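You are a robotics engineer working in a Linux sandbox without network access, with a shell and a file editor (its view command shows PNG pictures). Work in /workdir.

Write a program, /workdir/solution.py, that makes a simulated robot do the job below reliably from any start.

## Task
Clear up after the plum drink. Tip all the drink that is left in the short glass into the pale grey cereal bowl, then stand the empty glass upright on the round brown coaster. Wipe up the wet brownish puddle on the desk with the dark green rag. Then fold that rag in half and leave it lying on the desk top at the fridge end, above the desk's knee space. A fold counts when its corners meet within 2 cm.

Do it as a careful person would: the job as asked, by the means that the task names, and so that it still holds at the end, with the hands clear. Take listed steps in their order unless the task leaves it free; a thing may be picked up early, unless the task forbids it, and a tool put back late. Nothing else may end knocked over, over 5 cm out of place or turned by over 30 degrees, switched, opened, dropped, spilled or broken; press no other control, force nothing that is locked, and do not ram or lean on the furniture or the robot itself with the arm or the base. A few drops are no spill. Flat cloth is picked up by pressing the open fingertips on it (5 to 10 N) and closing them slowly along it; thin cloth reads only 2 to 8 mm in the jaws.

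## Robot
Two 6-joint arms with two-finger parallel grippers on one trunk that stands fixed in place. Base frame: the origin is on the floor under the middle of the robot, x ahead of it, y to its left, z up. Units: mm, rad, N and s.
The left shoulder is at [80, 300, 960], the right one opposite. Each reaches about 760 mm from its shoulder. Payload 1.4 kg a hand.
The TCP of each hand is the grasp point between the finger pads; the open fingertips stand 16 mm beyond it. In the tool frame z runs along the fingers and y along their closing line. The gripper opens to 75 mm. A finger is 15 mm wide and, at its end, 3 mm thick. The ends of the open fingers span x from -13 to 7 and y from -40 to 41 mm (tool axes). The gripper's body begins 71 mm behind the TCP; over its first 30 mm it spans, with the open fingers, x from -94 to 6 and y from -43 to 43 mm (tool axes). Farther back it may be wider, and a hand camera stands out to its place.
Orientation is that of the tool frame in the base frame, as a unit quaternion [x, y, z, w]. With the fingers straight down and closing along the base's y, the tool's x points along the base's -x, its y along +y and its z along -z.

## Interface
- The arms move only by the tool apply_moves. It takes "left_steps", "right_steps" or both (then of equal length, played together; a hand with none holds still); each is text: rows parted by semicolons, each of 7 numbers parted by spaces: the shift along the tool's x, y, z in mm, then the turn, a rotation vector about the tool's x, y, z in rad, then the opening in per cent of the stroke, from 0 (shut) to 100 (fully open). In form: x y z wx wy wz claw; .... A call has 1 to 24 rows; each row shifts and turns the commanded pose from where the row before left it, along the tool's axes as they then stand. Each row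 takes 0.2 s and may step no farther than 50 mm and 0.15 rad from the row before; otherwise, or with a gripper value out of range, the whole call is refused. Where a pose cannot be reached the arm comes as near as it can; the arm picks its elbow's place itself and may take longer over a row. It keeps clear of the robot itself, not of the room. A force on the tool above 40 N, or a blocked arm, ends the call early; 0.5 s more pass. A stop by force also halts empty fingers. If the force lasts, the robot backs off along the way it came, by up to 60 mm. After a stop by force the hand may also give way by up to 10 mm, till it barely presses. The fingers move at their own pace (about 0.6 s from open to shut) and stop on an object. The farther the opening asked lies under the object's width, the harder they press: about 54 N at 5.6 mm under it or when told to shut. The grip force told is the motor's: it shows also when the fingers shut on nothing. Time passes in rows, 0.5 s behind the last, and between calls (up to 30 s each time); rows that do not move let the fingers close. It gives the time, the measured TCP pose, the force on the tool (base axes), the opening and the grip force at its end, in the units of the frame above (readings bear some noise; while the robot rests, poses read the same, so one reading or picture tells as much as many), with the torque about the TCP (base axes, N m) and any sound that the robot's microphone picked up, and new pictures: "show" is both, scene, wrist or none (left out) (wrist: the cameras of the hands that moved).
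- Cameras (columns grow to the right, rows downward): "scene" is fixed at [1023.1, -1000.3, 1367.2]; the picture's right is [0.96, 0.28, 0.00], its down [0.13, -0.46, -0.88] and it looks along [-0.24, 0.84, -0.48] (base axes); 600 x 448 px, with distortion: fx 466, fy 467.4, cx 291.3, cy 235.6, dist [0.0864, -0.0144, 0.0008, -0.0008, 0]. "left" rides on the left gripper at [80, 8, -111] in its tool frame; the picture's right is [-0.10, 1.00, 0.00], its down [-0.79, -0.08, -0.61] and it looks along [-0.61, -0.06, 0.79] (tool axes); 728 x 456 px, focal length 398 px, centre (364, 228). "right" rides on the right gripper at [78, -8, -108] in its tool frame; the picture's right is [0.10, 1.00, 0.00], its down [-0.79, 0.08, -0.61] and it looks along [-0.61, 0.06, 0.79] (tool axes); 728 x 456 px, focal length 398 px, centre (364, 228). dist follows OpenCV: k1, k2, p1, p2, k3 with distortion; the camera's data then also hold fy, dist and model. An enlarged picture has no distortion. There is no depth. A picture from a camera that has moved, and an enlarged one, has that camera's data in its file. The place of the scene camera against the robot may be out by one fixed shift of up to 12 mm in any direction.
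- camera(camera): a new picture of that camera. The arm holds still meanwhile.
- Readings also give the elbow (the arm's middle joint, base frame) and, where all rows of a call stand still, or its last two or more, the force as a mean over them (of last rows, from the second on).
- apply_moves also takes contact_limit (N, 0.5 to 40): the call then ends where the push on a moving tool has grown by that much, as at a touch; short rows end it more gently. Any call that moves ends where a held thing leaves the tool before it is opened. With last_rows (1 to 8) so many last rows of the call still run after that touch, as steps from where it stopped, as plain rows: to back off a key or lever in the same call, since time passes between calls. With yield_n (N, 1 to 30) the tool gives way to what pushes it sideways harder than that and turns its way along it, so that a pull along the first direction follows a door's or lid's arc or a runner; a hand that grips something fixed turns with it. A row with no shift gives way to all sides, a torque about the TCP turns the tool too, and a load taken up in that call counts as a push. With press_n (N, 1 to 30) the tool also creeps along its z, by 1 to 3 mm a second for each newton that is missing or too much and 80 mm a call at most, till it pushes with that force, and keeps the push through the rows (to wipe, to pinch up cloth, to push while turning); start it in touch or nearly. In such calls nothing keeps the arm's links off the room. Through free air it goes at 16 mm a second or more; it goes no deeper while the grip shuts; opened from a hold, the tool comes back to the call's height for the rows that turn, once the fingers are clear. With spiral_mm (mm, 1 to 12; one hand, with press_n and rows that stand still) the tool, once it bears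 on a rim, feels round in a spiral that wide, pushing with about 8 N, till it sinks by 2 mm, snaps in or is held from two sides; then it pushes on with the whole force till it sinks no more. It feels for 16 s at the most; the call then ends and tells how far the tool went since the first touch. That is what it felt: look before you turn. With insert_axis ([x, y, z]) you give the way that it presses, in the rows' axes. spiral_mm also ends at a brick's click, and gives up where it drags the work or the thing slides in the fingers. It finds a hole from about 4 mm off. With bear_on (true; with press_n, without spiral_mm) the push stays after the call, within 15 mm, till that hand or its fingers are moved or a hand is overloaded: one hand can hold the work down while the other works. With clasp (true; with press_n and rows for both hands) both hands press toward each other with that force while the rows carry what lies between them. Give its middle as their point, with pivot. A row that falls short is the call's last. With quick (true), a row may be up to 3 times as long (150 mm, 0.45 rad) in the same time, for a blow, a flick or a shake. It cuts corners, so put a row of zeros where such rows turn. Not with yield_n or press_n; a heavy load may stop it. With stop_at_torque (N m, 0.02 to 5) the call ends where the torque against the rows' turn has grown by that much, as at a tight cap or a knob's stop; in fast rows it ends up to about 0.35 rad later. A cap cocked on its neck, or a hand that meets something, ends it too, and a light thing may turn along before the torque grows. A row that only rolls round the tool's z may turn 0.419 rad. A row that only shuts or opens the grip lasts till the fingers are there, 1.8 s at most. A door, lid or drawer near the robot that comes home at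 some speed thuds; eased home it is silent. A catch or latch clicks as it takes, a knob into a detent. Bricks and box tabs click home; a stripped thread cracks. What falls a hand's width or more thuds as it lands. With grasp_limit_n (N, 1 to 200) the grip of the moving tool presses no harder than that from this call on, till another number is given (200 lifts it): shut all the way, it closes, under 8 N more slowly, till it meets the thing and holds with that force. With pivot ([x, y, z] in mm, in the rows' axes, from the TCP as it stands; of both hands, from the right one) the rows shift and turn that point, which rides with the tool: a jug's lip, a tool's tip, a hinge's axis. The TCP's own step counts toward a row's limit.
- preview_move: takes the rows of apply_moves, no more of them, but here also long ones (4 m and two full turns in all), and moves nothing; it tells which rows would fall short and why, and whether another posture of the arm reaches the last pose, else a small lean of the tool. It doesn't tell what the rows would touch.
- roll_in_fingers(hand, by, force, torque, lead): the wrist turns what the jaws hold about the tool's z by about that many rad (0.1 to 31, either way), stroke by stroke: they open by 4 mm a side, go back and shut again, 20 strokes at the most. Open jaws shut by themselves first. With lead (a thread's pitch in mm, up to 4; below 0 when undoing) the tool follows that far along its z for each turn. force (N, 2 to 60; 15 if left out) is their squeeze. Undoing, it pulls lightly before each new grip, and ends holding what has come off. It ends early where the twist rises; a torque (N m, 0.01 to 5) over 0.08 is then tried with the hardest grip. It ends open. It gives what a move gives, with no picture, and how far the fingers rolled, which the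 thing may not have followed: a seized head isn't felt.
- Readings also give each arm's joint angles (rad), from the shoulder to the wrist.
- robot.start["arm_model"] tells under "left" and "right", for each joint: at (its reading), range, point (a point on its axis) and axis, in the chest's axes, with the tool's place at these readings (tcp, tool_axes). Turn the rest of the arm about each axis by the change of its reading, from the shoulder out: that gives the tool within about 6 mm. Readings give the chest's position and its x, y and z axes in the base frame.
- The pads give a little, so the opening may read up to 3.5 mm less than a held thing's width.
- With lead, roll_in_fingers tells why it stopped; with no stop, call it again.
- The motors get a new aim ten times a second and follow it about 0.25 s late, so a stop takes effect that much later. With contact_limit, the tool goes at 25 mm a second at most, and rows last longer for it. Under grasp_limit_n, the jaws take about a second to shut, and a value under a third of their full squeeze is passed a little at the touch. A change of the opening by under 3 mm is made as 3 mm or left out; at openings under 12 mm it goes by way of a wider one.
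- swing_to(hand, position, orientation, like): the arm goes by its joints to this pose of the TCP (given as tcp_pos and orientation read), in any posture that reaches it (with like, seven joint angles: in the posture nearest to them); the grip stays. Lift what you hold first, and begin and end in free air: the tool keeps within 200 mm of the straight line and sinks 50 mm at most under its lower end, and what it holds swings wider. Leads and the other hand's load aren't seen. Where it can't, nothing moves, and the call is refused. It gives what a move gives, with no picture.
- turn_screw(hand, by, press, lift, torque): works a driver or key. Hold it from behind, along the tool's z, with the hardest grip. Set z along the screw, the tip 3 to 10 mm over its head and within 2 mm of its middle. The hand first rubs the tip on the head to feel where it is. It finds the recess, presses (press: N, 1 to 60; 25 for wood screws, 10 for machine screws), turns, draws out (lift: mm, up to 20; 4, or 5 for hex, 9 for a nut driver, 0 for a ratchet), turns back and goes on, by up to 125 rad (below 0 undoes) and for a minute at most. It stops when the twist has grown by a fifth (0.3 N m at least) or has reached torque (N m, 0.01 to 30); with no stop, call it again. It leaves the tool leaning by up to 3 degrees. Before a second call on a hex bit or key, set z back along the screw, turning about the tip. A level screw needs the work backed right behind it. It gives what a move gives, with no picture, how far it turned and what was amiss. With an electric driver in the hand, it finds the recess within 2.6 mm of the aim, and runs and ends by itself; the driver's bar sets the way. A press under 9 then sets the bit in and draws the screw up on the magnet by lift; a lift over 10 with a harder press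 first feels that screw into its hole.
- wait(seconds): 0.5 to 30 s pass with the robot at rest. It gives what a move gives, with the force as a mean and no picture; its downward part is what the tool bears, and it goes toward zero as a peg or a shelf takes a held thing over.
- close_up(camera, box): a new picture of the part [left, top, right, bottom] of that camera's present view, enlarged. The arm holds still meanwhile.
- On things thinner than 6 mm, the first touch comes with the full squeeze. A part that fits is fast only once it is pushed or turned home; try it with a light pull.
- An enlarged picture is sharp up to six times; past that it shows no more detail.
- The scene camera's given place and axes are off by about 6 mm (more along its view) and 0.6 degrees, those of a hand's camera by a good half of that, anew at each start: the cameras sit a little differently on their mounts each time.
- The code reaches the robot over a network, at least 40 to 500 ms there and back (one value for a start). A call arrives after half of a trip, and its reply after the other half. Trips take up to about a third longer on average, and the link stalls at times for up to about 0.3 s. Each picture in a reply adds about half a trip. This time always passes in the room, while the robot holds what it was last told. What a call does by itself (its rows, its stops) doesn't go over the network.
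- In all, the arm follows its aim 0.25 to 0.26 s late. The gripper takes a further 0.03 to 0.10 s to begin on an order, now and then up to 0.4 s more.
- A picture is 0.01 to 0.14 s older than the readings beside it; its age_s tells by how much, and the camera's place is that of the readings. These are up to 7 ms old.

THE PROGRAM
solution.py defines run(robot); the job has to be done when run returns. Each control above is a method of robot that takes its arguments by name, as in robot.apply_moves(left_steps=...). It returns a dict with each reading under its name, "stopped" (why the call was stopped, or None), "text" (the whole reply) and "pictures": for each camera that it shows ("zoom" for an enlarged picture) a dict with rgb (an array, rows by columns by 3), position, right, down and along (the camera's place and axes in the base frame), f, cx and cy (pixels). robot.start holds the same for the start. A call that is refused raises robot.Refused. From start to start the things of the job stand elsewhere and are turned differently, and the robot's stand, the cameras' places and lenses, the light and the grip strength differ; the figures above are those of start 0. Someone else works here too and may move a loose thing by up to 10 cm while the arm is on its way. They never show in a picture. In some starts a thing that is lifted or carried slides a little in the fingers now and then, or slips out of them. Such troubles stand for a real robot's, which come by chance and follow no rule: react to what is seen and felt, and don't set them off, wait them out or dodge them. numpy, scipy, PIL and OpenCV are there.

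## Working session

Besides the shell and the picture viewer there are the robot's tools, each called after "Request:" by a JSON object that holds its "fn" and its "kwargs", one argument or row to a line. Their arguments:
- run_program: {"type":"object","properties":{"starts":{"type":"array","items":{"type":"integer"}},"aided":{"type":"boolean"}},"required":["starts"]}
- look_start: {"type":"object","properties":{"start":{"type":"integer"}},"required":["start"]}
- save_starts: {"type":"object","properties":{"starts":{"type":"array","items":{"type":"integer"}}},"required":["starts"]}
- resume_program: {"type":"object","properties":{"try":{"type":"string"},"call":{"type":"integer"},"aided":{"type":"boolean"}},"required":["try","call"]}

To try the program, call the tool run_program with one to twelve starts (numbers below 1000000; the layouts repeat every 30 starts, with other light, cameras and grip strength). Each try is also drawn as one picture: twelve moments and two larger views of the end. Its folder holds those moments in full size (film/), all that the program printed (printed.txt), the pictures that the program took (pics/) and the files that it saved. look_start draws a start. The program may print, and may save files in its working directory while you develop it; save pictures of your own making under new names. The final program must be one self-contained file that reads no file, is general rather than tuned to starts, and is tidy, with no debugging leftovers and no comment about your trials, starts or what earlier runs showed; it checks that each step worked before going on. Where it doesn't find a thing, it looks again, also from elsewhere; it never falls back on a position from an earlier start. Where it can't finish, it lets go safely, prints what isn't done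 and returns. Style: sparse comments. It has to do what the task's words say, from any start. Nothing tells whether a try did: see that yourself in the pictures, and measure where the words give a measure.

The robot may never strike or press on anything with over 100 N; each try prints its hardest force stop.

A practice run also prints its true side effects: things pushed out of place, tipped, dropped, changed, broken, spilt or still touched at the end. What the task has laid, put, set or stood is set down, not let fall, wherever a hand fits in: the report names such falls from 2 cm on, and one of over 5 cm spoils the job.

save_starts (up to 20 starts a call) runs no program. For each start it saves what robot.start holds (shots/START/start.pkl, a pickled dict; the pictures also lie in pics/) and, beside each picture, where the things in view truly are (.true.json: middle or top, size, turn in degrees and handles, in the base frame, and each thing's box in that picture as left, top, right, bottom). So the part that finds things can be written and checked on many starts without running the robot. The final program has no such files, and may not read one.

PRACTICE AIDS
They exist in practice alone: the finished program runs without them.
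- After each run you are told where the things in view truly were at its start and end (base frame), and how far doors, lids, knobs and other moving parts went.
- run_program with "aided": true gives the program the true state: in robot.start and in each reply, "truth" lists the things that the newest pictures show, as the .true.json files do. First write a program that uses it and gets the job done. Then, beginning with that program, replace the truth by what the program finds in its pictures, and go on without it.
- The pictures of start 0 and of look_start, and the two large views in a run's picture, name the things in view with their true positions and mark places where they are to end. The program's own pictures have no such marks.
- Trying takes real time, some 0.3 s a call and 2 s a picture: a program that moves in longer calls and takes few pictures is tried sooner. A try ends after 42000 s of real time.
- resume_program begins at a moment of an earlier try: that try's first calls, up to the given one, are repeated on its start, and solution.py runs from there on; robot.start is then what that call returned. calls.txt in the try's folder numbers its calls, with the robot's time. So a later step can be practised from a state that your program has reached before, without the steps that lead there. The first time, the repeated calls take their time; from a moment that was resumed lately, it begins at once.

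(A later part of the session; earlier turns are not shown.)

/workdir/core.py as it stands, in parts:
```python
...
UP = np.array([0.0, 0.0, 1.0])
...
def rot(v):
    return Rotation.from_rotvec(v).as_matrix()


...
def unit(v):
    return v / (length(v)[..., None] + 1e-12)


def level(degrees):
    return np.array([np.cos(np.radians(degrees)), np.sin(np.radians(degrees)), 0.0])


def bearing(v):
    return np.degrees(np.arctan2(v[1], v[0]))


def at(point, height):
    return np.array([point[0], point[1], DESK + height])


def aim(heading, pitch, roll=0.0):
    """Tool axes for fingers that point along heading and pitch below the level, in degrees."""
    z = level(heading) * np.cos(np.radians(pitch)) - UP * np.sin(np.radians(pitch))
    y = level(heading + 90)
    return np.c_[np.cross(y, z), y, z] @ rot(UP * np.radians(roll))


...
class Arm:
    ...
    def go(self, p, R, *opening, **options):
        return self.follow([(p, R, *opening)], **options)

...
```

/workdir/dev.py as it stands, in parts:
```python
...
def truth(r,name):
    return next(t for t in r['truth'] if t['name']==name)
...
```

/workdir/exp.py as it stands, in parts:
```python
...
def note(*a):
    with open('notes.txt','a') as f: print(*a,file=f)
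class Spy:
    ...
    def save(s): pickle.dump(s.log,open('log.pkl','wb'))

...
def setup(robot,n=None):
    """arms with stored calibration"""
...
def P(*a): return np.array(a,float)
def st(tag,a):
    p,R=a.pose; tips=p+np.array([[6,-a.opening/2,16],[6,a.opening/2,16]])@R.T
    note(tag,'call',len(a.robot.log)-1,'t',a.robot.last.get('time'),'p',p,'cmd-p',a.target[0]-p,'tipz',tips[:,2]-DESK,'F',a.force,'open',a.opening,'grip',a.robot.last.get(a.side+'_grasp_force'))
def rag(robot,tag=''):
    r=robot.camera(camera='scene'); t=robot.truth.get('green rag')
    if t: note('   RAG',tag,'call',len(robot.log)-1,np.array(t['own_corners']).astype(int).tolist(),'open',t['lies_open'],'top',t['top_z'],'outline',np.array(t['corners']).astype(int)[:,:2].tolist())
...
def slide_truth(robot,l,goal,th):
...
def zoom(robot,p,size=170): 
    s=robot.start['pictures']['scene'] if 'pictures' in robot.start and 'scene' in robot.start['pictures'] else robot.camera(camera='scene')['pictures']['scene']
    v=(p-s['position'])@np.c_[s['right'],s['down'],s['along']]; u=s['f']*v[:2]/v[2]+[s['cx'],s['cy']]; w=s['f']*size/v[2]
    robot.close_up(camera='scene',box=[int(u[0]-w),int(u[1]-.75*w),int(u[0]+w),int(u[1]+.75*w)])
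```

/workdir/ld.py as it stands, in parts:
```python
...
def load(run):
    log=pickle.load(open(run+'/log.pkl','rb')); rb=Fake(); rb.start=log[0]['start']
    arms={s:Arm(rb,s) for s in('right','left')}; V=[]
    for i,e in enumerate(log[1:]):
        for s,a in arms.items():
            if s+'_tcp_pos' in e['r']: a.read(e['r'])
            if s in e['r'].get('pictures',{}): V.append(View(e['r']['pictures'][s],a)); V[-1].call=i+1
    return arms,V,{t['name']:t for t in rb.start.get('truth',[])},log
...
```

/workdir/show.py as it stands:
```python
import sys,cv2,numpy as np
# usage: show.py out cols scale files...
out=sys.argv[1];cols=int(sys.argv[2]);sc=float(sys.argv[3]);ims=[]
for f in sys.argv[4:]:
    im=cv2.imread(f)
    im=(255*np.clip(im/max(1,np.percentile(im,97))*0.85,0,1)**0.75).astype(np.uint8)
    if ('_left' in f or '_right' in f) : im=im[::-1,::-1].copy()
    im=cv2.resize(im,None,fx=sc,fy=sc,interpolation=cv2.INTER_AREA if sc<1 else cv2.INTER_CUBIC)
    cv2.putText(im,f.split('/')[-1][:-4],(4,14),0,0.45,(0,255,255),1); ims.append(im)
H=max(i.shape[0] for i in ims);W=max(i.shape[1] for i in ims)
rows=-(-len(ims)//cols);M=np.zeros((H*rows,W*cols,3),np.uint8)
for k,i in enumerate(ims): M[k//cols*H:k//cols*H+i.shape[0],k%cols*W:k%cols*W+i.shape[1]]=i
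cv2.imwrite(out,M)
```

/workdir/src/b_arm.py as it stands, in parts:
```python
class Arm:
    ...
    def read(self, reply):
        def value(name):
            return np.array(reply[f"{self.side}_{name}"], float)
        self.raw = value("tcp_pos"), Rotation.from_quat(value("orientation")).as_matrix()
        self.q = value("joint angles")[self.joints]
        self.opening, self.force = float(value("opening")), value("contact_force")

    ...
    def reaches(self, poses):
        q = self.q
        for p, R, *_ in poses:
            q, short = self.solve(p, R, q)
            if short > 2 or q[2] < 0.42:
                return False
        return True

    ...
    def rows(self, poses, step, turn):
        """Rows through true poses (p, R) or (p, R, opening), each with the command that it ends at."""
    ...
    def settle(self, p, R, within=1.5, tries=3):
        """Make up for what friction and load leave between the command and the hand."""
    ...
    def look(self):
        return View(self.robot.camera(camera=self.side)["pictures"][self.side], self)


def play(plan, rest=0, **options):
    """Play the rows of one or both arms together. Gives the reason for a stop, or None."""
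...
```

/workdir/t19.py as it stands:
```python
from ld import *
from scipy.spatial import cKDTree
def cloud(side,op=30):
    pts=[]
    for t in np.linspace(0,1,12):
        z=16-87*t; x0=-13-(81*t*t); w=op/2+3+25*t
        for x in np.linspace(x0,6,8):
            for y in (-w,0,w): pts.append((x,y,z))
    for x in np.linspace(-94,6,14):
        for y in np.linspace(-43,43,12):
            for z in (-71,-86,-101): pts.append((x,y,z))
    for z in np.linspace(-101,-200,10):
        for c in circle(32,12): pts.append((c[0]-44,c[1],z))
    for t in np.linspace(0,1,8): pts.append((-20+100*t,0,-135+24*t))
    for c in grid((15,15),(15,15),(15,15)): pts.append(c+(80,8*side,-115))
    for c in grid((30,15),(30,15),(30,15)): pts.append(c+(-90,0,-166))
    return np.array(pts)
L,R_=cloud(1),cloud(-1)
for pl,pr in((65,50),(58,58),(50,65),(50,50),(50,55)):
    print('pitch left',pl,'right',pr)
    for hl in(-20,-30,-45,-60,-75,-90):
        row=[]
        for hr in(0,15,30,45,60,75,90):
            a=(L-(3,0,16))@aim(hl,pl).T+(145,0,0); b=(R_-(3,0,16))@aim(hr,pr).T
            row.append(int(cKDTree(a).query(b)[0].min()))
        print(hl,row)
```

```bash
cd /workdir; cat >> exp.py <<'E'
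def variant(options):
    import os
    f='/workdir/counter'; k=int(open(f).read()) if os.path.exists(f) else 0
    open(f,'w').write(str(k+1)); note('VARIANT',k,options[k%len(options)]); return options[k%len(options)]
def steepest(a,t,h,top=62,off=P(5,0,16)):
    for p in range(top,34,-2):
        R=aim(h,p)
        if a.reaches([(t-R@off,R)]): return p
    return 35
E
cat > solution.py <<'E'
import sys; sys.path.insert(0,'/workdir')
from exp import *
def run(robot):
    robot,r,l=setup(robot)
    try: main(robot,r,l)
    finally: robot.save()
def main(robot,r,l):
    d,op,drop,depth,hr,hl=variant([(26,40,-1.5,1.5,45,-45),(20,34,-1.5,1.5,45,-45),(26,40,-0.5,2.5,45,-45),(32,46,-1.5,1.5,45,-45)])
    x0=robot.truth['green rag']['centre'][0]
    slide_truth(robot,l,at((x0-12,140),0),0)
    robot.camera(camera='scene'); C=np.array(robot.truth['green rag']['own_corners']); rag(robot)
    e=unit((C[2]-C[1])*P(1,1,0)); n=np.cross(UP,e); th=bearing(e)
    G={r:dict(h=th+hr,s=1,inner=at(C[1]+d*unit(e-n),0)),l:dict(h=th+hl,s=1,inner=at(C[2]+d*unit(-e-n),0))}
    for a,g in G.items(): g['p']=steepest(a,g['inner']+10*UP+15*n,g['h']); note(a.side,g)
    def pose(a,o,z):
        g=G[a]; R=rot(-level(g['h'])*drop/max(o,14))@aim(g['h'],g['p'])
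        return g['inner']+UP*z-R@P(6,-o/2,16),R,o
    def two(f,step,rest=0): return play({a:a.rows(f(a),step,.1) for a in G},rest)
    r.go(P(430,-150,930),aim(30,60)); 
    two(lambda a:[pose(a,op,110),pose(a,op,45)],25,2)
    for a in G: a.settle(*pose(a,op,22)[:2]); st('above',a)
    zoom(robot,at(C[1]+90*e,40),200)
    two(lambda a:[pose(a,op,10-depth)],4,2)
    for a in G: st('pressed',a)
    two(lambda a:[pose(a,10,10-depth)],2,1)
    two(lambda a:[pose(a,10,10-depth)[:2]+(0,)],3,3)
    for a in G: st('shut',a)
    rag(robot); zoom(robot,at(C[1]+90*e,40),200)
    if max(r.opening,l.opening)>4.6 or min(r.opening,l.opening)<2: note('BAD GRIP'); return
    L=143
    def way(a,deg):
        f=np.radians(deg); g=G[a]; k=1-0.12*np.sin(2*f)**2
        t=g['inner']-n*L*(1-k*np.cos(f))+UP*(14+0.85*L*k*np.sin(f))
        h=g['h']-(deg/180*25 if a is r else 0)
        R=aim(h,steepest(a,t,h)); return t-R@P(6,0,16),R
    for seg in ((15,30,45,60),(75,90,105,120),(135,150,165,178),(165,150,135,120),(105,90,75,60),(45,30,15,2)):
        two(lambda a:[way(a,x) for x in seg],14,1)
        for a in G: st(str(seg[-1]),a)
        rag(robot); zoom(robot,at(C[1]+90*e-140*n,40),260)
    two(lambda a:[pose(a,10,14)[:2],pose(a,op,14)],3,1); two(lambda a:[pose(a,op,90)],20); rag(robot); zoom(robot,at(C[1]+90*e-70*n,20),200)
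E
rm -f counter
```

```text
(no output)
```

Request:
{"fn": "run_program", "kwargs": {
  "starts": [5,1,38,25],
  "aided": true
}}

```text
start 5: the program ran to its end; ended at 34 s after 23 calls; force stops 0; side effects: rag is still touched; rag was laid on the spill, not wiped over it; picture: runs/015_start5/film.png
truly, at the start (base frame, mm): short glass middle [751.0, -376.0, 816.0], turned 174.0 degrees; cereal bowl middle [723.0, -160.0, 814.0], turned -1.0 degrees; coaster middle [513.0, -287.0, 783.0], turned 13.0 degrees; green rag middle [553.0, 159.0, 787.0], its own corners [[446.0, 231.0, 783.0], [449.0, 216.0, 790.0], [626.0, 250.0, 790.0], [625.0, 253.0, 783.0]], 53% lying open; desk top fridge end top [790.0, -140.0, 780.0], turned -90.0 degrees; wide desk drawer middle [652.0, -126.0, 670.0], slid to 0.0 (shut 0.0, open 340.0)
truly, at the end (base frame, mm): short glass middle [751.0, -376.0, 816.0], turned 174.0 degrees; cereal bowl middle [723.0, -160.0, 814.0], turned -1.0 degrees; coaster middle [513.0, -287.0, 783.0], turned 13.0 degrees; green rag middle [547.0, 147.0, 787.0], its own corners [[453.0, 232.0, 783.0], [468.0, 205.0, 791.0], [618.0, 212.0, 796.0], [632.0, 229.0, 784.0]], 53% lying open; desk top fridge end top [790.0, -140.0, 780.0], turned -90.0 degrees; wide desk drawer middle [652.0, -126.0, 670.0], slid to 0.0 (shut 0.0, open 340.0); chair seat middle [549.0, -68.0, 461.0], turned to 0.0 degrees (shut 0.0, open 360.0)
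truly, parts that move: wide desk drawer slides from 0 (shut) to 340 (open) mm: 0 at the start, 0 to 0 on the way, 0 at the end; chair seat turns from 0 (shut) to 360 (open) degrees: 0 at the start, 0 to 0 on the way, 0 at the end

start 1: the program ran to its end; ended at 73 s after 54 calls; force stops 0; side effects: none; picture: runs/015_start1/film.png
truly, at the start (base frame, mm): short glass middle [720.0, -245.0, 816.0], turned -60.0 degrees; cereal bowl middle [753.0, -79.0, 814.0], turned 91.0 degrees; coaster middle [552.0, -328.0, 783.0], turned -77.0 degrees; green rag middle [553.0, 209.0, 787.0], its own corners [[446.0, 281.0, 783.0], [449.0, 266.0, 790.0], [626.0, 300.0, 790.0], [625.0, 303.0, 783.0]], 53% lying open; desk top fridge end top [790.0, -90.0, 780.0], turned -90.0 degrees; wide desk drawer middle [652.0, -76.0, 670.0], slid to 0.0 (shut 0.0, open 340.0)
truly, at the end (base frame, mm): short glass middle [720.0, -245.0, 816.0], turned -60.0 degrees; cereal bowl middle [753.0, -79.0, 814.0], turned 91.0 degrees; coaster middle [552.0, -328.0, 783.0], turned -77.0 degrees; green rag middle [551.0, 151.0, 788.0], its own corners [[457.0, 236.0, 783.0], [464.0, 212.0, 790.0], [624.0, 222.0, 798.0], [635.0, 237.0, 784.0]], 53% lying open; desk top fridge end top [790.0, -90.0, 780.0], turned -90.0 degrees; wide desk drawer middle [652.0, -76.0, 670.0], slid to 0.0 (shut 0.0, open 340.0)
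truly, parts that move: wide desk drawer slides from 0 (shut) to 340 (open) mm: 0 at the start, 0 to 0 on the way, 0 at the end; chair seat turns from 0 (shut) to 360 (open) degrees: 0 at the start, 0 to 0 on the way, 0 at the end

start 38: the program ran to its end; ended at 43 s after 31 calls; force stops 0; side effects: rag is still touched; rag was laid on the spill, not wiped over it; picture: runs/015_start38/film.png
truly, at the start (base frame, mm): short glass middle [806.0, -302.0, 816.0], turned 132.0 degrees; cereal bowl middle [800.0, -113.0, 814.0], turned 151.0 degrees; coaster middle [560.0, -284.0, 783.0], turned 13.0 degrees; green rag middle [553.0, 209.0, 787.0], its own corners [[446.0, 281.0, 783.0], [449.0, 266.0, 790.0], [626.0, 300.0, 790.0], [625.0, 303.0, 783.0]], 53% lying open; wide desk drawer middle [652.0, -76.0, 670.0], slid to 0.0 (shut 0.0, open 340.0)
truly, at the end (base frame, mm): short glass middle [806.0, -302.0, 816.0], turned 132.0 degrees; cereal bowl middle [800.0, -113.0, 814.0], turned 151.0 degrees; coaster middle [560.0, -284.0, 783.0], turned 13.0 degrees; green rag middle [547.0, 150.0, 787.0], its own corners [[452.0, 237.0, 783.0], [465.0, 211.0, 794.0], [631.0, 228.0, 790.0], [630.0, 232.0, 783.0]], 53% lying open; wide desk drawer middle [652.0, -76.0, 670.0], slid to 0.0 (shut 0.0, open 340.0); chair seat middle [549.0, -18.0, 461.0], turned to 0.0 degrees (shut 0.0, open 360.0)
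truly, parts that move: wide desk drawer slides from 0 (shut) to 340 (open) mm: 0 at the start, 0 to 0 on the way, 0 at the end; chair seat turns from 0 (shut) to 360 (open) degrees: 0 at the start, 0 to 0 on the way, 0 at the end

start 25: the program ran to its end; ended at 97 s after 56 calls; force stops 0; side effects: none; picture: runs/015_start25/film.png
truly, at the start (base frame, mm): short glass middle [788.0, -341.0, 816.0], turned -50.0 degrees; cereal bowl middle [682.0, -147.0, 814.0], turned -125.0 degrees; coaster middle [549.0, -369.0, 783.0], turned -68.0 degrees; green rag middle [553.0, 209.0, 787.0], its own corners [[446.0, 281.0, 783.0], [449.0, 266.0, 790.0], [626.0, 300.0, 790.0], [625.0, 303.0, 783.0]], 53% lying open; desk top fridge end top [790.0, -90.0, 780.0], turned -90.0 degrees; wide desk drawer middle [652.0, -76.0, 670.0], slid to 0.0 (shut 0.0, open 340.0)
truly, at the end (base frame, mm): short glass middle [788.0, -341.0, 816.0], turned -50.0 degrees; cereal bowl middle [682.0, -147.0, 814.0], turned -125.0 degrees; coaster middle [549.0, -369.0, 783.0], turned -68.0 degrees; green rag middle [553.0, 141.0, 789.0], its own corners [[445.0, 234.0, 783.0], [487.0, 191.0, 789.0], [617.0, 200.0, 806.0], [623.0, 249.0, 784.0]], 57% lying open; desk top fridge end top [790.0, -90.0, 780.0], turned -90.0 degrees; wide desk drawer middle [652.0, -76.0, 670.0], slid to 0.0 (shut 0.0, open 340.0)
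truly, parts that move: wide desk drawer slides from 0 (shut) to 340 (open) mm: 0 at the start, 0 to 0 on the way, 0 at the end; chair seat turns from 0 (shut) to 360 (open) degrees: 0 at the start, 0 to 0 on the way, 0 at the end
```

```bash
cd /workdir; for n in 5 1 38 25; do echo == $n; cut -c1-230 runs/015_start$n/notes.txt | grep -v -e slid -e ragpose; done; ls runs/015_start1/pics | grep zoom | grep png; python3 show.py v/a.png 5 0.55 runs/015_start1/pics/*zoom*.png runs/015_start5/pics/*zoom*.png runs/015_start25/pics/*zoom*.png
```

```text
== 5
VARIANT 2 (26, 40, -0.5, 2.5, 45, -45)
   RAG  call 10 [[454, 225, 783], [455, 210, 790], [633, 221, 790], [632, 223, 783]] open 0.53 top 793.0 outline [[644, 58], [632, 223], [454, 225], [464, 54]]
right {'h': np.float64(48.53625338852171), 's': 1, 'inner': array([474.5, 192.8, 780. ]), 'p': 50}
left {'h': np.float64(-41.46374661147829), 's': 1, 'inner': array([615.8, 201.5, 780. ]), 'p': 62}
  REACH 12 right  row 15 (row 15: the arm is stretched; short by 11.0 mm and 0.017 rad)
above call 15 t 21.0 p [456.1 202.1 817.2] cmd-p [-0.1 -0.5  1.2] tipz [20.8 21.3] F [-3.6 -7.5  0.1] open 39.0 grip 0.1
above call 17 t 23.2 p [627.  217.6 817.8] cmd-p [0.4 0.2 1.4] tipz [20.6 21.1] F [ 1.5 -0.5 -0.4] open 40.2 grip 0.2
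pressed call 19 t 25.2 p [457.6 204.3 809.4] cmd-p [-1.9 -2.6 -5.5] tipz [13.  13.6] F [-4.4 -6.4  1.5] open 39.0 grip 0.0
pressed call 19 t 25.2 p [630.5 218.5 814.1] cmd-p [-3.9 -0.9 -9.3] tipz [16.8 17.6] F [-1.6 -0.5  0.5] open 40.2 grip 0.0
shut call 21 t 33.8 p [469.6 199.1 809.2] cmd-p [-2.2 -7.6 -5.5] tipz [13.2 13.3] F [-2.5 -2.7  1.6] open 3.8 grip 20.1
shut call 21 t 33.8 p [621.3 210.2 809.1] cmd-p [-4.4 -4.3 -4.5] tipz [12.2 12.3] F [ 6.8 -0.2  0.7] open 1.7 grip 60.4
   RAG  call 22 [[453, 232, 783], [468, 205, 791], [618, 212, 796], [632, 229, 784]] open 0.53 top 798.0 outline [[641, 64], [632, 229], [453, 232], [462, 63]]
BAD GRIP
== 1
VARIANT 0 (26, 40, -1.5, 1.5, 45, -45)
   RAG  call 17 [[455, 230, 783], [456, 215, 790], [634, 226, 790], [633, 229, 783]] open 0.53 top 792.0 outline [[645, 64], [633, 229], [455, 230], [467, 59]]
right {'h': np.float64(48.53625338852171), 's': 1, 'inner': array([475.5, 197.8, 780. ]), 'p': 48}
left {'h': np.float64(-41.46374661147829), 's': 1, 'inner': array([616.8, 206.5, 780. ]), 'p': 62}
  REACH 19 right  row 15 (row 15: the arm is stretched; short by 5.0 mm and 0.0 rad)
above call 22 t 32.1 p [456.7 206.4 813.4] cmd-p [ 0.3 -0.6  5.2] tipz [16.7 18.2] F [2.8 3.3 1.2] open 39.0 grip 0.1
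above call 25 t 35.6 p [628.3 221.6 821.7] cmd-p [-0.4  0.9 -2.1] tipz [24.1 25.6] F [-0.2 -0.9  1.1] open 40.3 grip 0.2
pressed call 27 t 37.9 p [458.7 208.  809.6] cmd-p [-2.  -2.  -4.5] tipz [13.1 14.6] F [1.3 2.  1.8] open 39.0 grip 0.0
pressed call 27 t 37.9 p [630.4 221.4 812.3] cmd-p [-2.8  1.2 -6.2] tipz [14.5 16.2] F [-1.6 -0.6  2.1] open 40.3 grip 0.0
shut call 29 t 42.9 p [473.9 200.6 809.4] cmd-p [-5.  -5.2 -4.6] tipz [13.6 14. ] F [1.4 2.2 0.8] open 3.6 grip 36.8
shut call 29 t 42.9 p [622.6 210.8 808.8] cmd-p [-5.4 -0.4 -2.9] tipz [11.9 12.2] F [ 5.1 -0.5  1.4] open 2.6 grip 54.9
   RAG  call 30 [[458, 236, 783], [477, 207, 792], [620, 214, 797], [636, 234, 784]] open 0.53 top 799.0 outline [[646, 71], [636, 234], [458, 236], [467, 68]]
  STOP 32 stopped in row 12 (left hand): the arm was blocked (arm near the other arm); the commanded pose is now the measured one
60 call 32 t 46.8 p [473.4 135.3 880. ] cmd-p [0. 0. 0.] tipz [83.3 83.3] F [ 0.  -0.1 -0.2] open 3.4 grip 36.7
60 call 32 t 46.8 p [618.5 147.5 888.4] cmd-p [0. 0. 0.] tipz [91.5 91.5] F [ 9.5 -2.4  1.7] open 2.6 grip 54.8
   RAG  call 33 [[456, 234, 783], [475, 140, 862], [611, 150, 874], [635, 236, 784]] open 0.53 top 874.0 outline [[646, 71], [635, 236], [456, 234], [467, 67]]
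  REACH 35 left h row 2 (row 2: the arm would meet the other arm; short by 12.0 mm and 0.017 rad)
  REACH 35 right  row 2 (row 2: the arm would meet the other arm; short by 12.0 mm and 0.017 rad)
120 call 35 t 48.7 p [473.2 126.8 884.9] cmd-p [0. 0. 0.] tipz [88.2 88.2] F [7.6 9.4 1.2] open 3.4 grip 36.7
120 call 35 t 48.7 p [619.2 144.  890.5] cmd-p [0. 0. 0.] tipz [93.6 93.6] F [ 5.6 -1.3  0.4] open 2.6 grip 54.8
   RAG  call 36 [[456, 234, 783], [474, 132, 865], [613, 148, 877], [635, 236, 784]] open 0.53 top 877.0 outline [[646, 71], [635, 236], [456, 234], [467, 67]]
  REACH 38 left h row 1 (row 1: the arm would meet the other arm; short by 8.0 mm and 0.017 rad)
178 call 38 t 50.9 p [475.1 112.  882.1] cmd-p [0. 0. 0.] tipz [85.3 85.3] F [11.1 12.   1.9] open 3.4 grip 36.6
178 call 38 t 50.9 p [617.9 137.  891.5] cmd-p [0. 0. 0.] tipz [94.6 94.6] F [-4.   0.1 -1.5] open 2.6 grip 54.6
   RAG  call 39 [[456, 234, 783], [476, 116, 863], [611, 140, 878], [635, 236, 784]] open 0.53 top 878.0 outline [[646, 71], [635, 236], [456, 234], [467, 67]]
  REACH 41 left h row 7 (row 7: the arm would meet the other arm; short by 9.0 mm and 0.017 rad)
120 call 41 t 54.1 p [482.   24.4 864.9] cmd-p [0. 0. 0.] tipz [68.1 68.1] F [8.6 8.6 1.2] open 3.4 grip 36.5
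120 call 41 t 54.1 p [624.5  58.  880.3] cmd-p [0. 0. 0.] tipz [83.8 83.8] F [ 2.2 -0.4  0.9] open 2.6 grip 54.8
   RAG  call 42 [[456, 234, 783], [483, 28, 847], [620, 61, 866], [635, 236, 784]] open 0.63 top 866.0 outline [[636, 47], [635, 236], [456, 234], [470, 22]]
  REACH 44 right  row 1 (row 1: the arm would meet the other arm; short by 6.0 mm and 0.0 rad)
60 call 44 t 56.0 p [481.1  22.2 866.5] cmd-p [0. 0. 0.] tipz [69.6 69.7] F [-6.2 -3.9 -2.3] open 3.4 grip 36.6
60 call 44 t 56.0 p [623.1  53.7 884.5] cmd-p [0. 0. 0.] tipz [88.1 88.1] F [-3.9  1.4 -0.8] open 2.6 grip 54.2
   RAG  call 45 [[456, 234, 783], [483, 27, 851], [618, 56, 870], [635, 236, 784]] open 0.64 top 870.0 outline [[635, 41], [635, 236], [456, 234], [469, 20]]
  REACH 47 right  row 9 (row 9: the arm would meet the other arm; short by 8.0 mm and 0.017 rad)
2 call 47 t 59.5 p [479.1 131.8 901.5] cmd-p [0. 0. 0.] tipz [104.9 105. ] F [-7.  -6.7 -1.7] open 3.4 grip 36.9
2 call 47 t 59.5 p [618.8 157.8 878.4] cmd-p [0. 0. 0.] tipz [81.5 81.5] F [15.  -3.6  0.5] open 2.6 grip 55.4
   RAG  call 48 [[456, 234, 783], [483, 135, 884], [611, 158, 863], [635, 236, 784]] open 0.53 top 890.0 outline [[646, 71], [635, 236], [456, 234], [467, 67]]
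   RAG  call 53 [[457, 236, 783], [464, 212, 790], [624, 222, 798], [635, 237, 784]] open 0.53 top 809.0 outline [[647, 72], [635, 237], [457, 236], [467, 67]]
== 38
VARIANT 1 (20, 34, -1.5, 1.5, 45, -45)
   RAG  call 17 [[453, 230, 783], [454, 214, 790], [631, 226, 790], [631, 229, 783]] open 0.53 top 792.0 outline [[643, 64], [631, 229], [453, 230], [464, 58]]
right {'h': np.float64(48.878524502847704), 's': 1, 'inner': array([469.1, 200.8, 780. ]), 'p': 50}
left {'h': np.float64(-41.121475497152296), 's': 1, 'inner': array([617.8, 210.9, 780. ]), 'p': 62}
  REACH 19 right  row 15 (row 15: the arm is stretched; short by 8.0 mm and 0.0 rad)
above call 22 t 28.9 p [453.2 208.  813.9] cmd-p [-0.2 -0.6  5. ] tipz [17.1 18.6] F [4.3 6.7 0.1] open 33.4 grip 0.1
above call 25 t 32.2 p [630.1 224.2 827.1] cmd-p [-3.2  1.  -7.5] tipz [29.4 31.1] F [-6.9 -0.8  0.7] open 33.8 grip 0.0
pressed call 27 t 34.3 p [454.7 209.5 811.2] cmd-p [-1.3 -2.4 -5.8] tipz [14.4 15.9] F [0.5 1.9 1.8] open 33.4 grip 0.0
pressed call 27 t 34.3 p [630.6 224.4 816.9] cmd-p [ -3.7   1.1 -10.8] tipz [19.2 20.9] F [-2.3 -0.6  2.2] open 33.8 grip 0.0
shut call 29 t 42.8 p [464.5 204.8 811.1] cmd-p [-1.2 -6.3 -6. ] tipz [15.1 15.5] F [2.1 3.8 0.9] open 3.1 grip 14.9
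shut call 29 t 42.8 p [625.  217.4 808.1] cmd-p [-6.9 -2.4 -2.5] tipz [11.3 11.3] F [4.5 0.5 1.1] open 0.0 grip 0.2
   RAG  call 30 [[452, 237, 783], [465, 211, 794], [631, 228, 790], [630, 232, 783]] open 0.53 top 794.0 outline [[641, 68], [630, 232], [452, 237], [462, 67]]
BAD GRIP
== 25
VARIANT 3 (32, 46, -1.5, 1.5, 45, -45)
   RAG  call 17 [[457, 228, 783], [458, 213, 790], [635, 225, 790], [635, 228, 783]] open 0.52 top 792.0 outline [[648, 63], [635, 228], [457, 228], [470, 57]]
right {'h': np.float64(48.878524502847704), 's': 1, 'inner': array([482.1, 192. , 780. ]), 'p': 48}
left {'h': np.float64(-41.121475497152296), 's': 1, 'inner': array([614. , 200.9, 780. ]), 'p': 62}
above call 22 t 34.6 p [460.6 199.7 815.2] cmd-p [0.5 2.3 3.4] tipz [18.5 19.9] F [ 0.7  1.  -2.4] open 45.0 grip 0.0
above call 25 t 38.5 p [627.8 219.8 826.2] cmd-p [-1.  -0.4 -6.5] tipz [28.5 30.1] F [ 1.3 -0.4  0.5] open 46.0 grip 0.0
pressed call 27 t 41.1 p [461.3 201.1 814.2] cmd-p [ 0.   1.1 -9. ] tipz [17.5 18.9] F [1.9 1.4 1.6] open 45.0 grip 0.0
pressed call 27 t 41.1 p [627.8 219.7 814.9] cmd-p [-0.9 -0.4 -8.7] tipz [17.2 18.8] F [ 0.6 -0.7  1.7] open 45.8 grip 0.2
shut call 29 t 51.4 p [475.3 191.8 811.4] cmd-p [ 0.3 -2.4 -6.5] tipz [15.5 15.8] F [-0.9  0.3  0.5] open 3.6 grip 58.2
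shut call 29 t 51.4 p [619.1 208.6 810.5] cmd-p [-4.9 -3.7 -4.7] tipz [13.5 13.9] F [-1.5  1.4  1.4] open 3.0 grip 17.0
   RAG  call 30 [[458, 230, 783], [476, 200, 790], [618, 209, 797], [637, 230, 784]] open 0.52 top 797.0 outline [[649, 69], [637, 230], [458, 230], [470, 61]]
  REACH 32 left h row 9 (row 9: the arm would meet the other arm; short by 9.0 mm and 0.0 rad)
60 call 32 t 55.5 p [478.5 138.9 889.7] cmd-p [0. 0. 0.] tipz [93. 93.] F [-0.1 -0.1  1.2] open 3.6 grip 58.0
60 call 32 t 55.5 p [616.8 158.7 885.1] cmd-p [0. 0. 0.] tipz [88.2 88.2] F [-9.1  2.4 -1.7] open 2.8 grip 16.9
   RAG  call 33 [[456, 230, 783], [477, 145, 863], [615, 158, 871], [636, 233, 784]] open 0.52 top 872.0 outline [[649, 69], [636, 233], [456, 230], [470, 60]]
  REACH 35 left h row 1 (row 1: the arm would meet the other arm; short by 8.0 mm and 0.017 rad)
120 call 35 t 58.0 p [480.7 127.4 890. ] cmd-p [0. 0. 0.] tipz [93.3 93.3] F [6.9 6.9 0. ] open 3.6 grip 57.5
120 call 35 t 58.0 p [617.1 155.5 886.6] cmd-p [0. 0. 0.] tipz [89.6 89.7] F [ 3.  -1.  -0.1] open 2.8 grip 16.5
   RAG  call 36 [[456, 230, 783], [480, 134, 867], [615, 155, 872], [636, 233, 784]] open 0.52 top 875.0 outline [[649, 69], [636, 233], [456, 230], [470, 60]]
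  REACH 38 left h row 3 (row 3: the arm would meet the other arm; short by 7.0 mm and 0.017 rad)
178 call 38 t 61.3 p [484.   83.3 891.4] cmd-p [0. 0. 0.] tipz [94.6 94.6] F [-6.6 -5.8 -1.4] open 3.6 grip 58.3
178 call 38 t 61.3 p [615.8 124.5 880.4] cmd-p [0. 0. 0.] tipz [83.6 83.6] F [-12.4   3.2  -2.2] open 2.8 grip 16.3
   RAG  call 39 [[456, 230, 783], [485, 90, 870], [615, 124, 867], [636, 233, 784]] open 0.52 top 879.0 outline [[649, 69], [636, 233], [456, 230], [470, 60]]
  REACH 41 left h row 15 (row 15: the arm would meet the other arm; short by 5.0 mm and 0.0 rad)
120 call 41 t 67.0 p [497.2 -72.6 856.4] cmd-p [0. 0. 0.] tipz [59.4 59.4] F [ 3.3  1.3 -1.4] open 3.6 grip 58.3
120 call 41 t 67.0 p [629.7 -66.7 848.4] cmd-p [0. 0. 0.] tipz [53.3 53.3] F [-10.9   7.7   1. ] open 2.8 grip 16.3
   RAG  call 42 [[447, 214, 783], [501, -70, 837], [631, -66, 832], [626, 229, 784]] open 0.89 top 847.0 outline [[642, -76], [626, 229], [447, 214], [484, -77]]
  REACH 44 right  row 1 (row 1: the arm would meet the other arm; short by 8.0 mm and 0.017 rad)
60 call 44 t 69.3 p [496.3 -68.5 861.1] cmd-p [0. 0. 0.] tipz [64.1 64.1] F [-1.6 -1.1 -0.9] open 3.6 grip 58.1
60 call 44 t 69.3 p [623.1 -57.8 838.9] cmd-p [0. 0. 0.] tipz [43.5 43.5] F [ 5.6 -4.2 -0.8] open 2.8 grip 16.7
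   RAG  call 45 [[447, 214, 783], [500, -66, 842], [621, -60, 820], [626, 228, 784]] open 0.89 top 852.0 outline [[637, -66], [626, 228], [447, 214], [483, -73]]
  REACH 47 right  row 3 (row 3: the arm would meet the other arm; short by 10.0 mm and 0.017 rad)
2 call 47 t 72.2 p [495.8 -38.2 874.7] cmd-p [0. 0. 0.] tipz [77.9 77.9] F [-4.1 -3.6 -0.3] open 3.6 grip 57.5
2 call 47 t 72.2 p [622.8 -18.2 849.5] cmd-p [0. 0. 0.] tipz [53.7 53.7] F [14.5 -8.1 -0.9] open 2.8 grip 16.4
   RAG  call 48 [[447, 214, 783], [500, -35, 856], [622, -21, 831], [626, 228, 784]] open 0.83 top 865.0 outline [[645, -41], [626, 228], [447, 214], [483, -43]]
   RAG  call 55 [[445, 234, 783], [487, 191, 789], [617, 200, 806], [623, 249, 784]] open 0.57 top 811.0 outline [[652, 69], [623, 249], [445, 234], [473, 59]]
030_zoom.png
036_zoom.png
039_zoom.png
042_zoom.png
045_zoom.png
048_zoom.png
051_zoom.png
054_zoom.png
061_zoom.png
```

View /workdir/v/a.png

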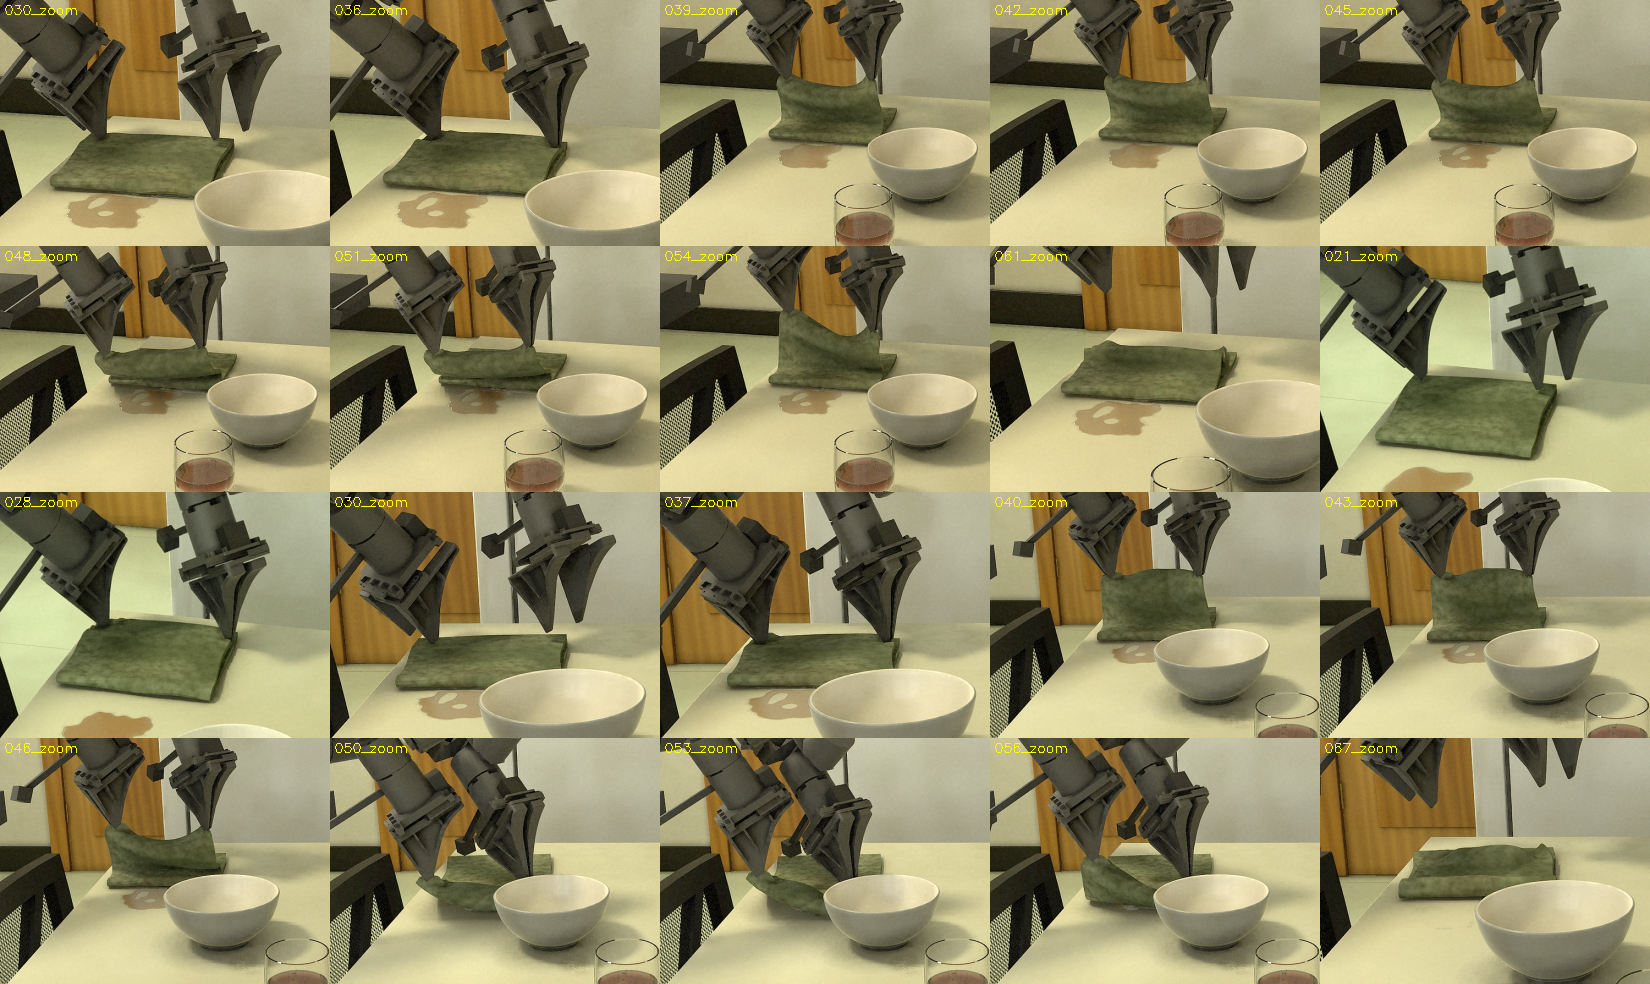

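```bash
cd /workdir; cat > t21.py <<'E'
from ld import *
from scipy.spatial import cKDTree
exec(open('t19.py').read().split('L,R_=')[0])
L,R_=cloud(1,4),cloud(-1,4)
for n in (1,25):
    log=pickle.load(open(f'runs/015_start{n}/log.pkl','rb'))
    for i,e in enumerate(log):
        r=e.get('r',{})
        if 'left_tcp_pos' in r and i>18:
            T={s:(np.array(r[s+'_tcp_pos']),Rotation.from_quat(r[s+'_orientation']).as_matrix()) for s in('left','right')}
            a=L@T['left'][1].T+T['left'][0]; b=R_@T['right'][1].T+T['right'][0]
            d,j=cKDTree(a).query(b); k=d.argmin()
            hp=lambda R:(round(bearing(R[:,2])),round(np.degrees(np.arcsin(-R[2,2]))))
            print(n,i,r['time'],round(d[k]),L[j[k]].round(),R_[k].round(),hp(T['left'][1]),hp(T['right'][1]),'STOP' if r['stopped'] or any('reach' in x for x in r) else '',r['left_opening'],r['left_grasp_force'],r['right_opening'],r['right_grasp_force'])
    print(log[28]['kw'] if n==25 else '',log[29]['kw'])
E
python3 t21.py | cut -c1-900
```

```text
1 19 27.1 61 [ -44.  -32. -200.] [-94. -43. -71.] (-34, 59) (48, 48) STOP 40.3 0.0 39.0 0.1
1 20 29.8 61 [   6.  -43. -101.] [-94. -43. -71.] (-34, 59) (48, 47)  40.3 0.0 39.0 0.0
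1 21 30.9 56 [   6.  -43. -101.] [-94. -43. -71.] (-34, 59) (48, 48)  40.3 0.1 39.0 0.1
1 22 32.1 56 [   6.  -43. -101.] [-94. -43. -71.] (-34, 59) (48, 48)  40.3 0.1 39.0 0.1
1 23 33.4 60 [   6.  -43. -101.] [-94. -43. -71.] (-34, 58) (48, 48)  40.3 0.1 39.0 0.0
1 24 34.5 61 [   6.  -43. -101.] [-94. -43. -71.] (-34, 58) (48, 48)  40.3 0.2 39.0 0.0
1 25 35.6 61 [   6.  -43. -101.] [-94. -43. -71.] (-35, 58) (48, 48)  40.3 0.2 39.0 0.0
1 27 37.9 65 [   6.  -43. -101.] [-94. -43. -71.] (-34, 57) (48, 47)  40.3 0.0 39.0 0.0
1 28 40.6 43 [  -9.  -43. -101.] [-94. -43. -71.] (-29, 56) (52, 46)  8.6 1.0 8.3 0.6
1 29 42.9 41 [  -9.  -43. -101.] [-94. -43. -71.] (-29, 56) (52, 46)  2.6 54.9 3.6 36.8
1 32 46.8 27 [   6.  -43. -101.] [-94. -43. -71.] (-40, 58) (39, 57) STOP 2.6 54.8 3.4 36.7
1 35 48.7 29 [  -2.  -43. -101.] [-94. -43. -71.] (-39, 57) (38, 58) STOP 2.6 54.8 3.4 36.7
1 38 50.9 27 [  -9.  -43. -101.] [-94. -43. -71.] (-40, 57) (37, 59) STOP 2.6 54.6 3.4 36.6
1 41 54.1 29 [  -2.  -43. -101.] [-94. -12. -71.] (-40, 49) (30, 60) STOP 2.6 54.8 3.4 36.5
1 44 56.0 26 [  -2.  -43. -101.] [-94. -20. -71.] (-40, 49) (30, 60) STOP 2.6 54.2 3.4 36.6
1 47 59.5 46 [ -28.  -28. -145.] [-94. -35. -71.] (-39, 58) (38, 55) STOP 2.6 55.4 3.4 36.9
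1 50 65.8 42 [ -44.  -32. -145.] [-94. -43. -71.] (-31, 58) (46, 51)  2.6 55.1 3.4 36.6
1 51 70.8 58 [   6.  -43. -101.] [-94. -43. -71.] (-33, 57) (49, 48)  40.0 0.2 40.3 0.4
1 52 72.3 59 [   6.  -43. -101.] [-94. -43. -71.] (-33, 57) (49, 47)  40.0 0.1 40.3 0.1
 {'right_steps': '-0.0000 -0.0000 -0.0000 0.0000 -0.0000 0.0000 0.0000;0 0 0 0 0 0 0.0000;0 0 0 0 0 0 0.0000;0 0 0 0 0 0 0.0000', 'left_steps': '-0.0000 0.0000 -0.0000 -0.0000 0.0000 0.0000 0.0000;0 0 0 0 0 0 0.0000;0 0 0 0 0 0 0.0000;0 0 0 0 0 0 0.0000'}
25 19 30.0 57 [ -28.  -28. -145.] [-94. -43. -71.] (-36, 62) (53, 49)  46.0 0.0 45.0 0.0
25 20 31.9 48 [   6.  -43. -101.] [-94. -43. -71.] (-36, 62) (53, 49)  46.0 0.0 45.0 0.1
25 21 33.2 49 [   6.  -43. -101.] [-94. -43. -71.] (-36, 62) (53, 50)  46.0 0.0 45.0 0.0
25 22 34.6 50 [   6.  -43. -101.] [-94. -43. -71.] (-36, 62) (53, 50)  46.0 0.0 45.0 0.0
25 23 35.8 53 [   6.  -43. -101.] [-94. -43. -71.] (-35, 59) (53, 50)  46.0 0.0 45.0 0.1
25 24 37.1 54 [   6.  -43. -101.] [-94. -43. -71.] (-35, 59) (53, 50)  46.0 0.1 45.0 0.0
25 25 38.5 54 [   6.  -43. -101.] [-94. -43. -71.] (-35, 60) (53, 50)  46.0 0.0 45.0 0.1
25 27 41.1 57 [   6.  -43. -101.] [-94. -43. -71.] (-35, 60) (53, 50)  45.8 0.2 45.0 0.0
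25 28 44.9 33 [ -17.  -43. -101.] [-94. -43. -71.] (-26, 58) (58, 49)  10.0 0.1 10.0 0.0
25 29 51.4 32 [ -17.  -43. -101.] [-94. -43. -71.] (-27, 59) (58, 49)  3.0 17.0 3.6 58.2
25 32 55.5 28 [ -17.  -43. -101.] [-94. -43. -71.] (-38, 60) (47, 58) STOP 2.8 16.9 3.6 58.0
25 35 58.0 30 [ -17.  -43. -101.] [-94. -43. -71.] (-38, 60) (45, 59) STOP 2.8 16.5 3.6 57.5
25 38 61.3 36 [ -32.  -43. -101.] [-94. -35. -71.] (-39, 58) (42, 61) STOP 2.8 16.3 3.6 58.3
25 41 67.0 9 [ -60.  -30. -196.] [-120.   30. -136.] (-40, 39) (30, 63) STOP 2.8 16.3 3.6 58.3
25 44 69.3 5 [ -28.  -28. -156.] [-94.  27. -71.] (-40, 42) (31, 64) STOP 2.8 16.7 3.6 58.1
25 47 72.2 15 [ -28.  -28. -156.] [-94.  27. -71.] (-39, 45) (33, 61) STOP 2.8 16.4 3.6 57.5
25 50 79.0 31 [ -28.  -28. -145.] [-94.  12. -71.] (-37, 49) (39, 59)  2.8 16.2 3.4 57.8
25 51 84.8 31 [ -48.  -43. -101.] [-94. -43. -71.] (-35, 54) (46, 55)  2.8 16.0 3.4 57.9
25 52 90.6 30 [ -32.  -43. -101.] [-94. -43. -71.] (-31, 58) (52, 51)  2.8 15.9 3.2 57.9
25 53 94.4 54 [   6.  -43. -101.] [-94. -43. -71.] (-35, 58) (51, 50)  45.6 0.1 45.8 0.5
25 54 96.0 51 [   6.  -43. -101.] [-94. -43. -71.] (-34, 58) (51, 51)  45.6 0.1 45.8 0.1
{'right_steps': '-0.0285 -1.8869 -0.0975 -0.0057 -0.0001 0.0051 56.5333;-0.0381 -1.8862 -0.1082 -0.0057 -0.0001 0.0051 51.7333;-0.0477 -1.8853 -0.1189 -0.0057 -0.0001 0.0051 46.9333;-0.0573 -1.8843 -0.1295 -0.0057 -0.0001 0.0051 42.1333;-0.0669 -1.8833 -0.1402 -0.0057 -0.0001 0.0051 37.3333;-0.0765 -1.8821 -0.1508 -0.0057 -0.0001 0.0051 32.5333;-0.0860 -1.8808 -0.1615 -0.0057 -0.0001 0.0051 27.7333;-0.0956 -1.8794 -0.1721 -0.0057 -0.0001 0.0051 22.9333;-0.1052 -1.8779 -0.1827 -0.0057 -0.0001 0.0051 18.1333;-0.1148 -1.8762 -0.1933 -0.0057 -0.0001 0.0051 13.3333;0 0 0 0 0 0 13.3333', 'left_steps': '0.0202 -1.9656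 -0.0965 -0.0064 -0.0004 0.0034 56.5333;0.0135 -1.9650 -0.1092 -0.0064 -0.0004 0.0034 51.7333;0.0068 -1.9643 -0.1219 -0.0064 -0.0004 0.0034 46.9333;0.0001 -1.9635 -0.1346 -0.0064 -0.0004 0.0034 42.1333;-0.0066 -1.9626 -0.1472 -0.0064 -0.0004 0.0034 37.3333;-0.0133 -1.9615 -0.1599 -
```

```bash
cd /workdir; cat > solution.py <<'E'
import sys; sys.path.insert(0,'/workdir')
from exp import *
def run(robot):
    robot,r,l=setup(robot)
    try: main(robot,r,l)
    finally: robot.save()
def main(robot,r,l):
    d,op,tilt,z0,hr,hl,over=variant([(26,40,2,3,45,-58,0),(26,40,2,3,45,-58,6),(22,38,2,3,45,-58,0),(26,40,0,3,45,-58,6)])
    x0=robot.truth['green rag']['centre'][0]
    slide_truth(robot,l,at((x0-15,140),0),-2)
    robot.camera(camera='scene'); C=np.array(robot.truth['green rag']['own_corners']); rag(robot)
    e=unit((C[2]-C[1])*P(1,1,0)); n=np.cross(UP,e); th=bearing(e)
    G={r:dict(h=th+hr,c=C[1],top=46),l:dict(h=th+hl,c=C[2],top=62)}
    for a,g in G.items():
        g['inner']=at(g['c']-d*level(g['h']+90)-(4*level(g['h']) if a is l else 0)*0,0)
        g['p']=steepest(a,g['inner']+10*UP+20*n,g['h'],g['top']); note(a.side,g)
    def pose(a,o,z,shift=0):
        g=G[a]; R=rot(level(g['h'])*np.radians(tilt))@aim(g['h'],g['p'])
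        return g['inner']+UP*z+shift-R@P(6,-o/2,16),R,o
    def two(f,step,rest=0): return play({a:a.rows(f(a),step,.1) for a in G},rest)
    r.go(P(430,-150,930),aim(30,60)); 
    two(lambda a:[pose(a,op,70,-60*level(G[a]['h'])),pose(a,op,35)],25,2)
    for a in G: a.settle(*pose(a,op,25)[:2]); st('above',a)
    two(lambda a:[pose(a,op,z0)],5,2)
    for a in G: st('pressed',a)
    two(lambda a:[pose(a,13,z0)],2,0)
    two(lambda a:[pose(a,6,z0)[:2]+(0,)],9,1)
    for a in G: st('shut',a)
    rag(robot); zoom(robot,at(C[1]+90*e,40),200)
    if max(r.opening,l.opening)>4.6 or min(r.opening,l.opening)<1: note('BAD GRIP'); return
    L=140
    def way(a,deg):
        f=np.radians(deg); g=G[a]; k=1-0.12*np.sin(2*f)**2
        t=g['inner']-n*L*(1-k*np.cos(f))+UP*(16+0.85*L*k*np.sin(f))
        h=g['h']+deg/180*(-15 if a is r else 8)
        R=aim(h,steepest(a,t,h,g['top'])); return t-R@P(6,0,16),R
    for seg in ((15,30,45,60,75,90),(105,120,135,150,165,175),(165,150,135,120,105,90),(75,60,45,30,15,5)):
        two(lambda a:[way(a,x) for x in seg],14,1)
        for a in G: st(str(seg[-1]),a)
        rag(robot); zoom(robot,at(C[1]+90*e-140*n,40),260)
    two(lambda a:[pose(a,4,10,n*over)[:2]],4,1); rag(robot,'down')
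    for a in G: st('down',a)
    two(lambda a:[pose(a,op+10,12,n*over)],4,1); rag(robot,'open'); two(lambda a:[pose(a,op+10,60,-20*level(G[a]['h']))],12); rag(robot); zoom(robot,at(C[1]+90*e-70*n,20),200)
    r.go(P(430,-150,930),aim(30,60))
    for p,h,pit in (((520,250,860),-30,65),((560,230,850),-60,70),((520,200,900),0,80)):
        l.go(P(*p),aim(h,pit),75,rest=4); l.look()
E
rm -f counter
```

```text
(no output)
```

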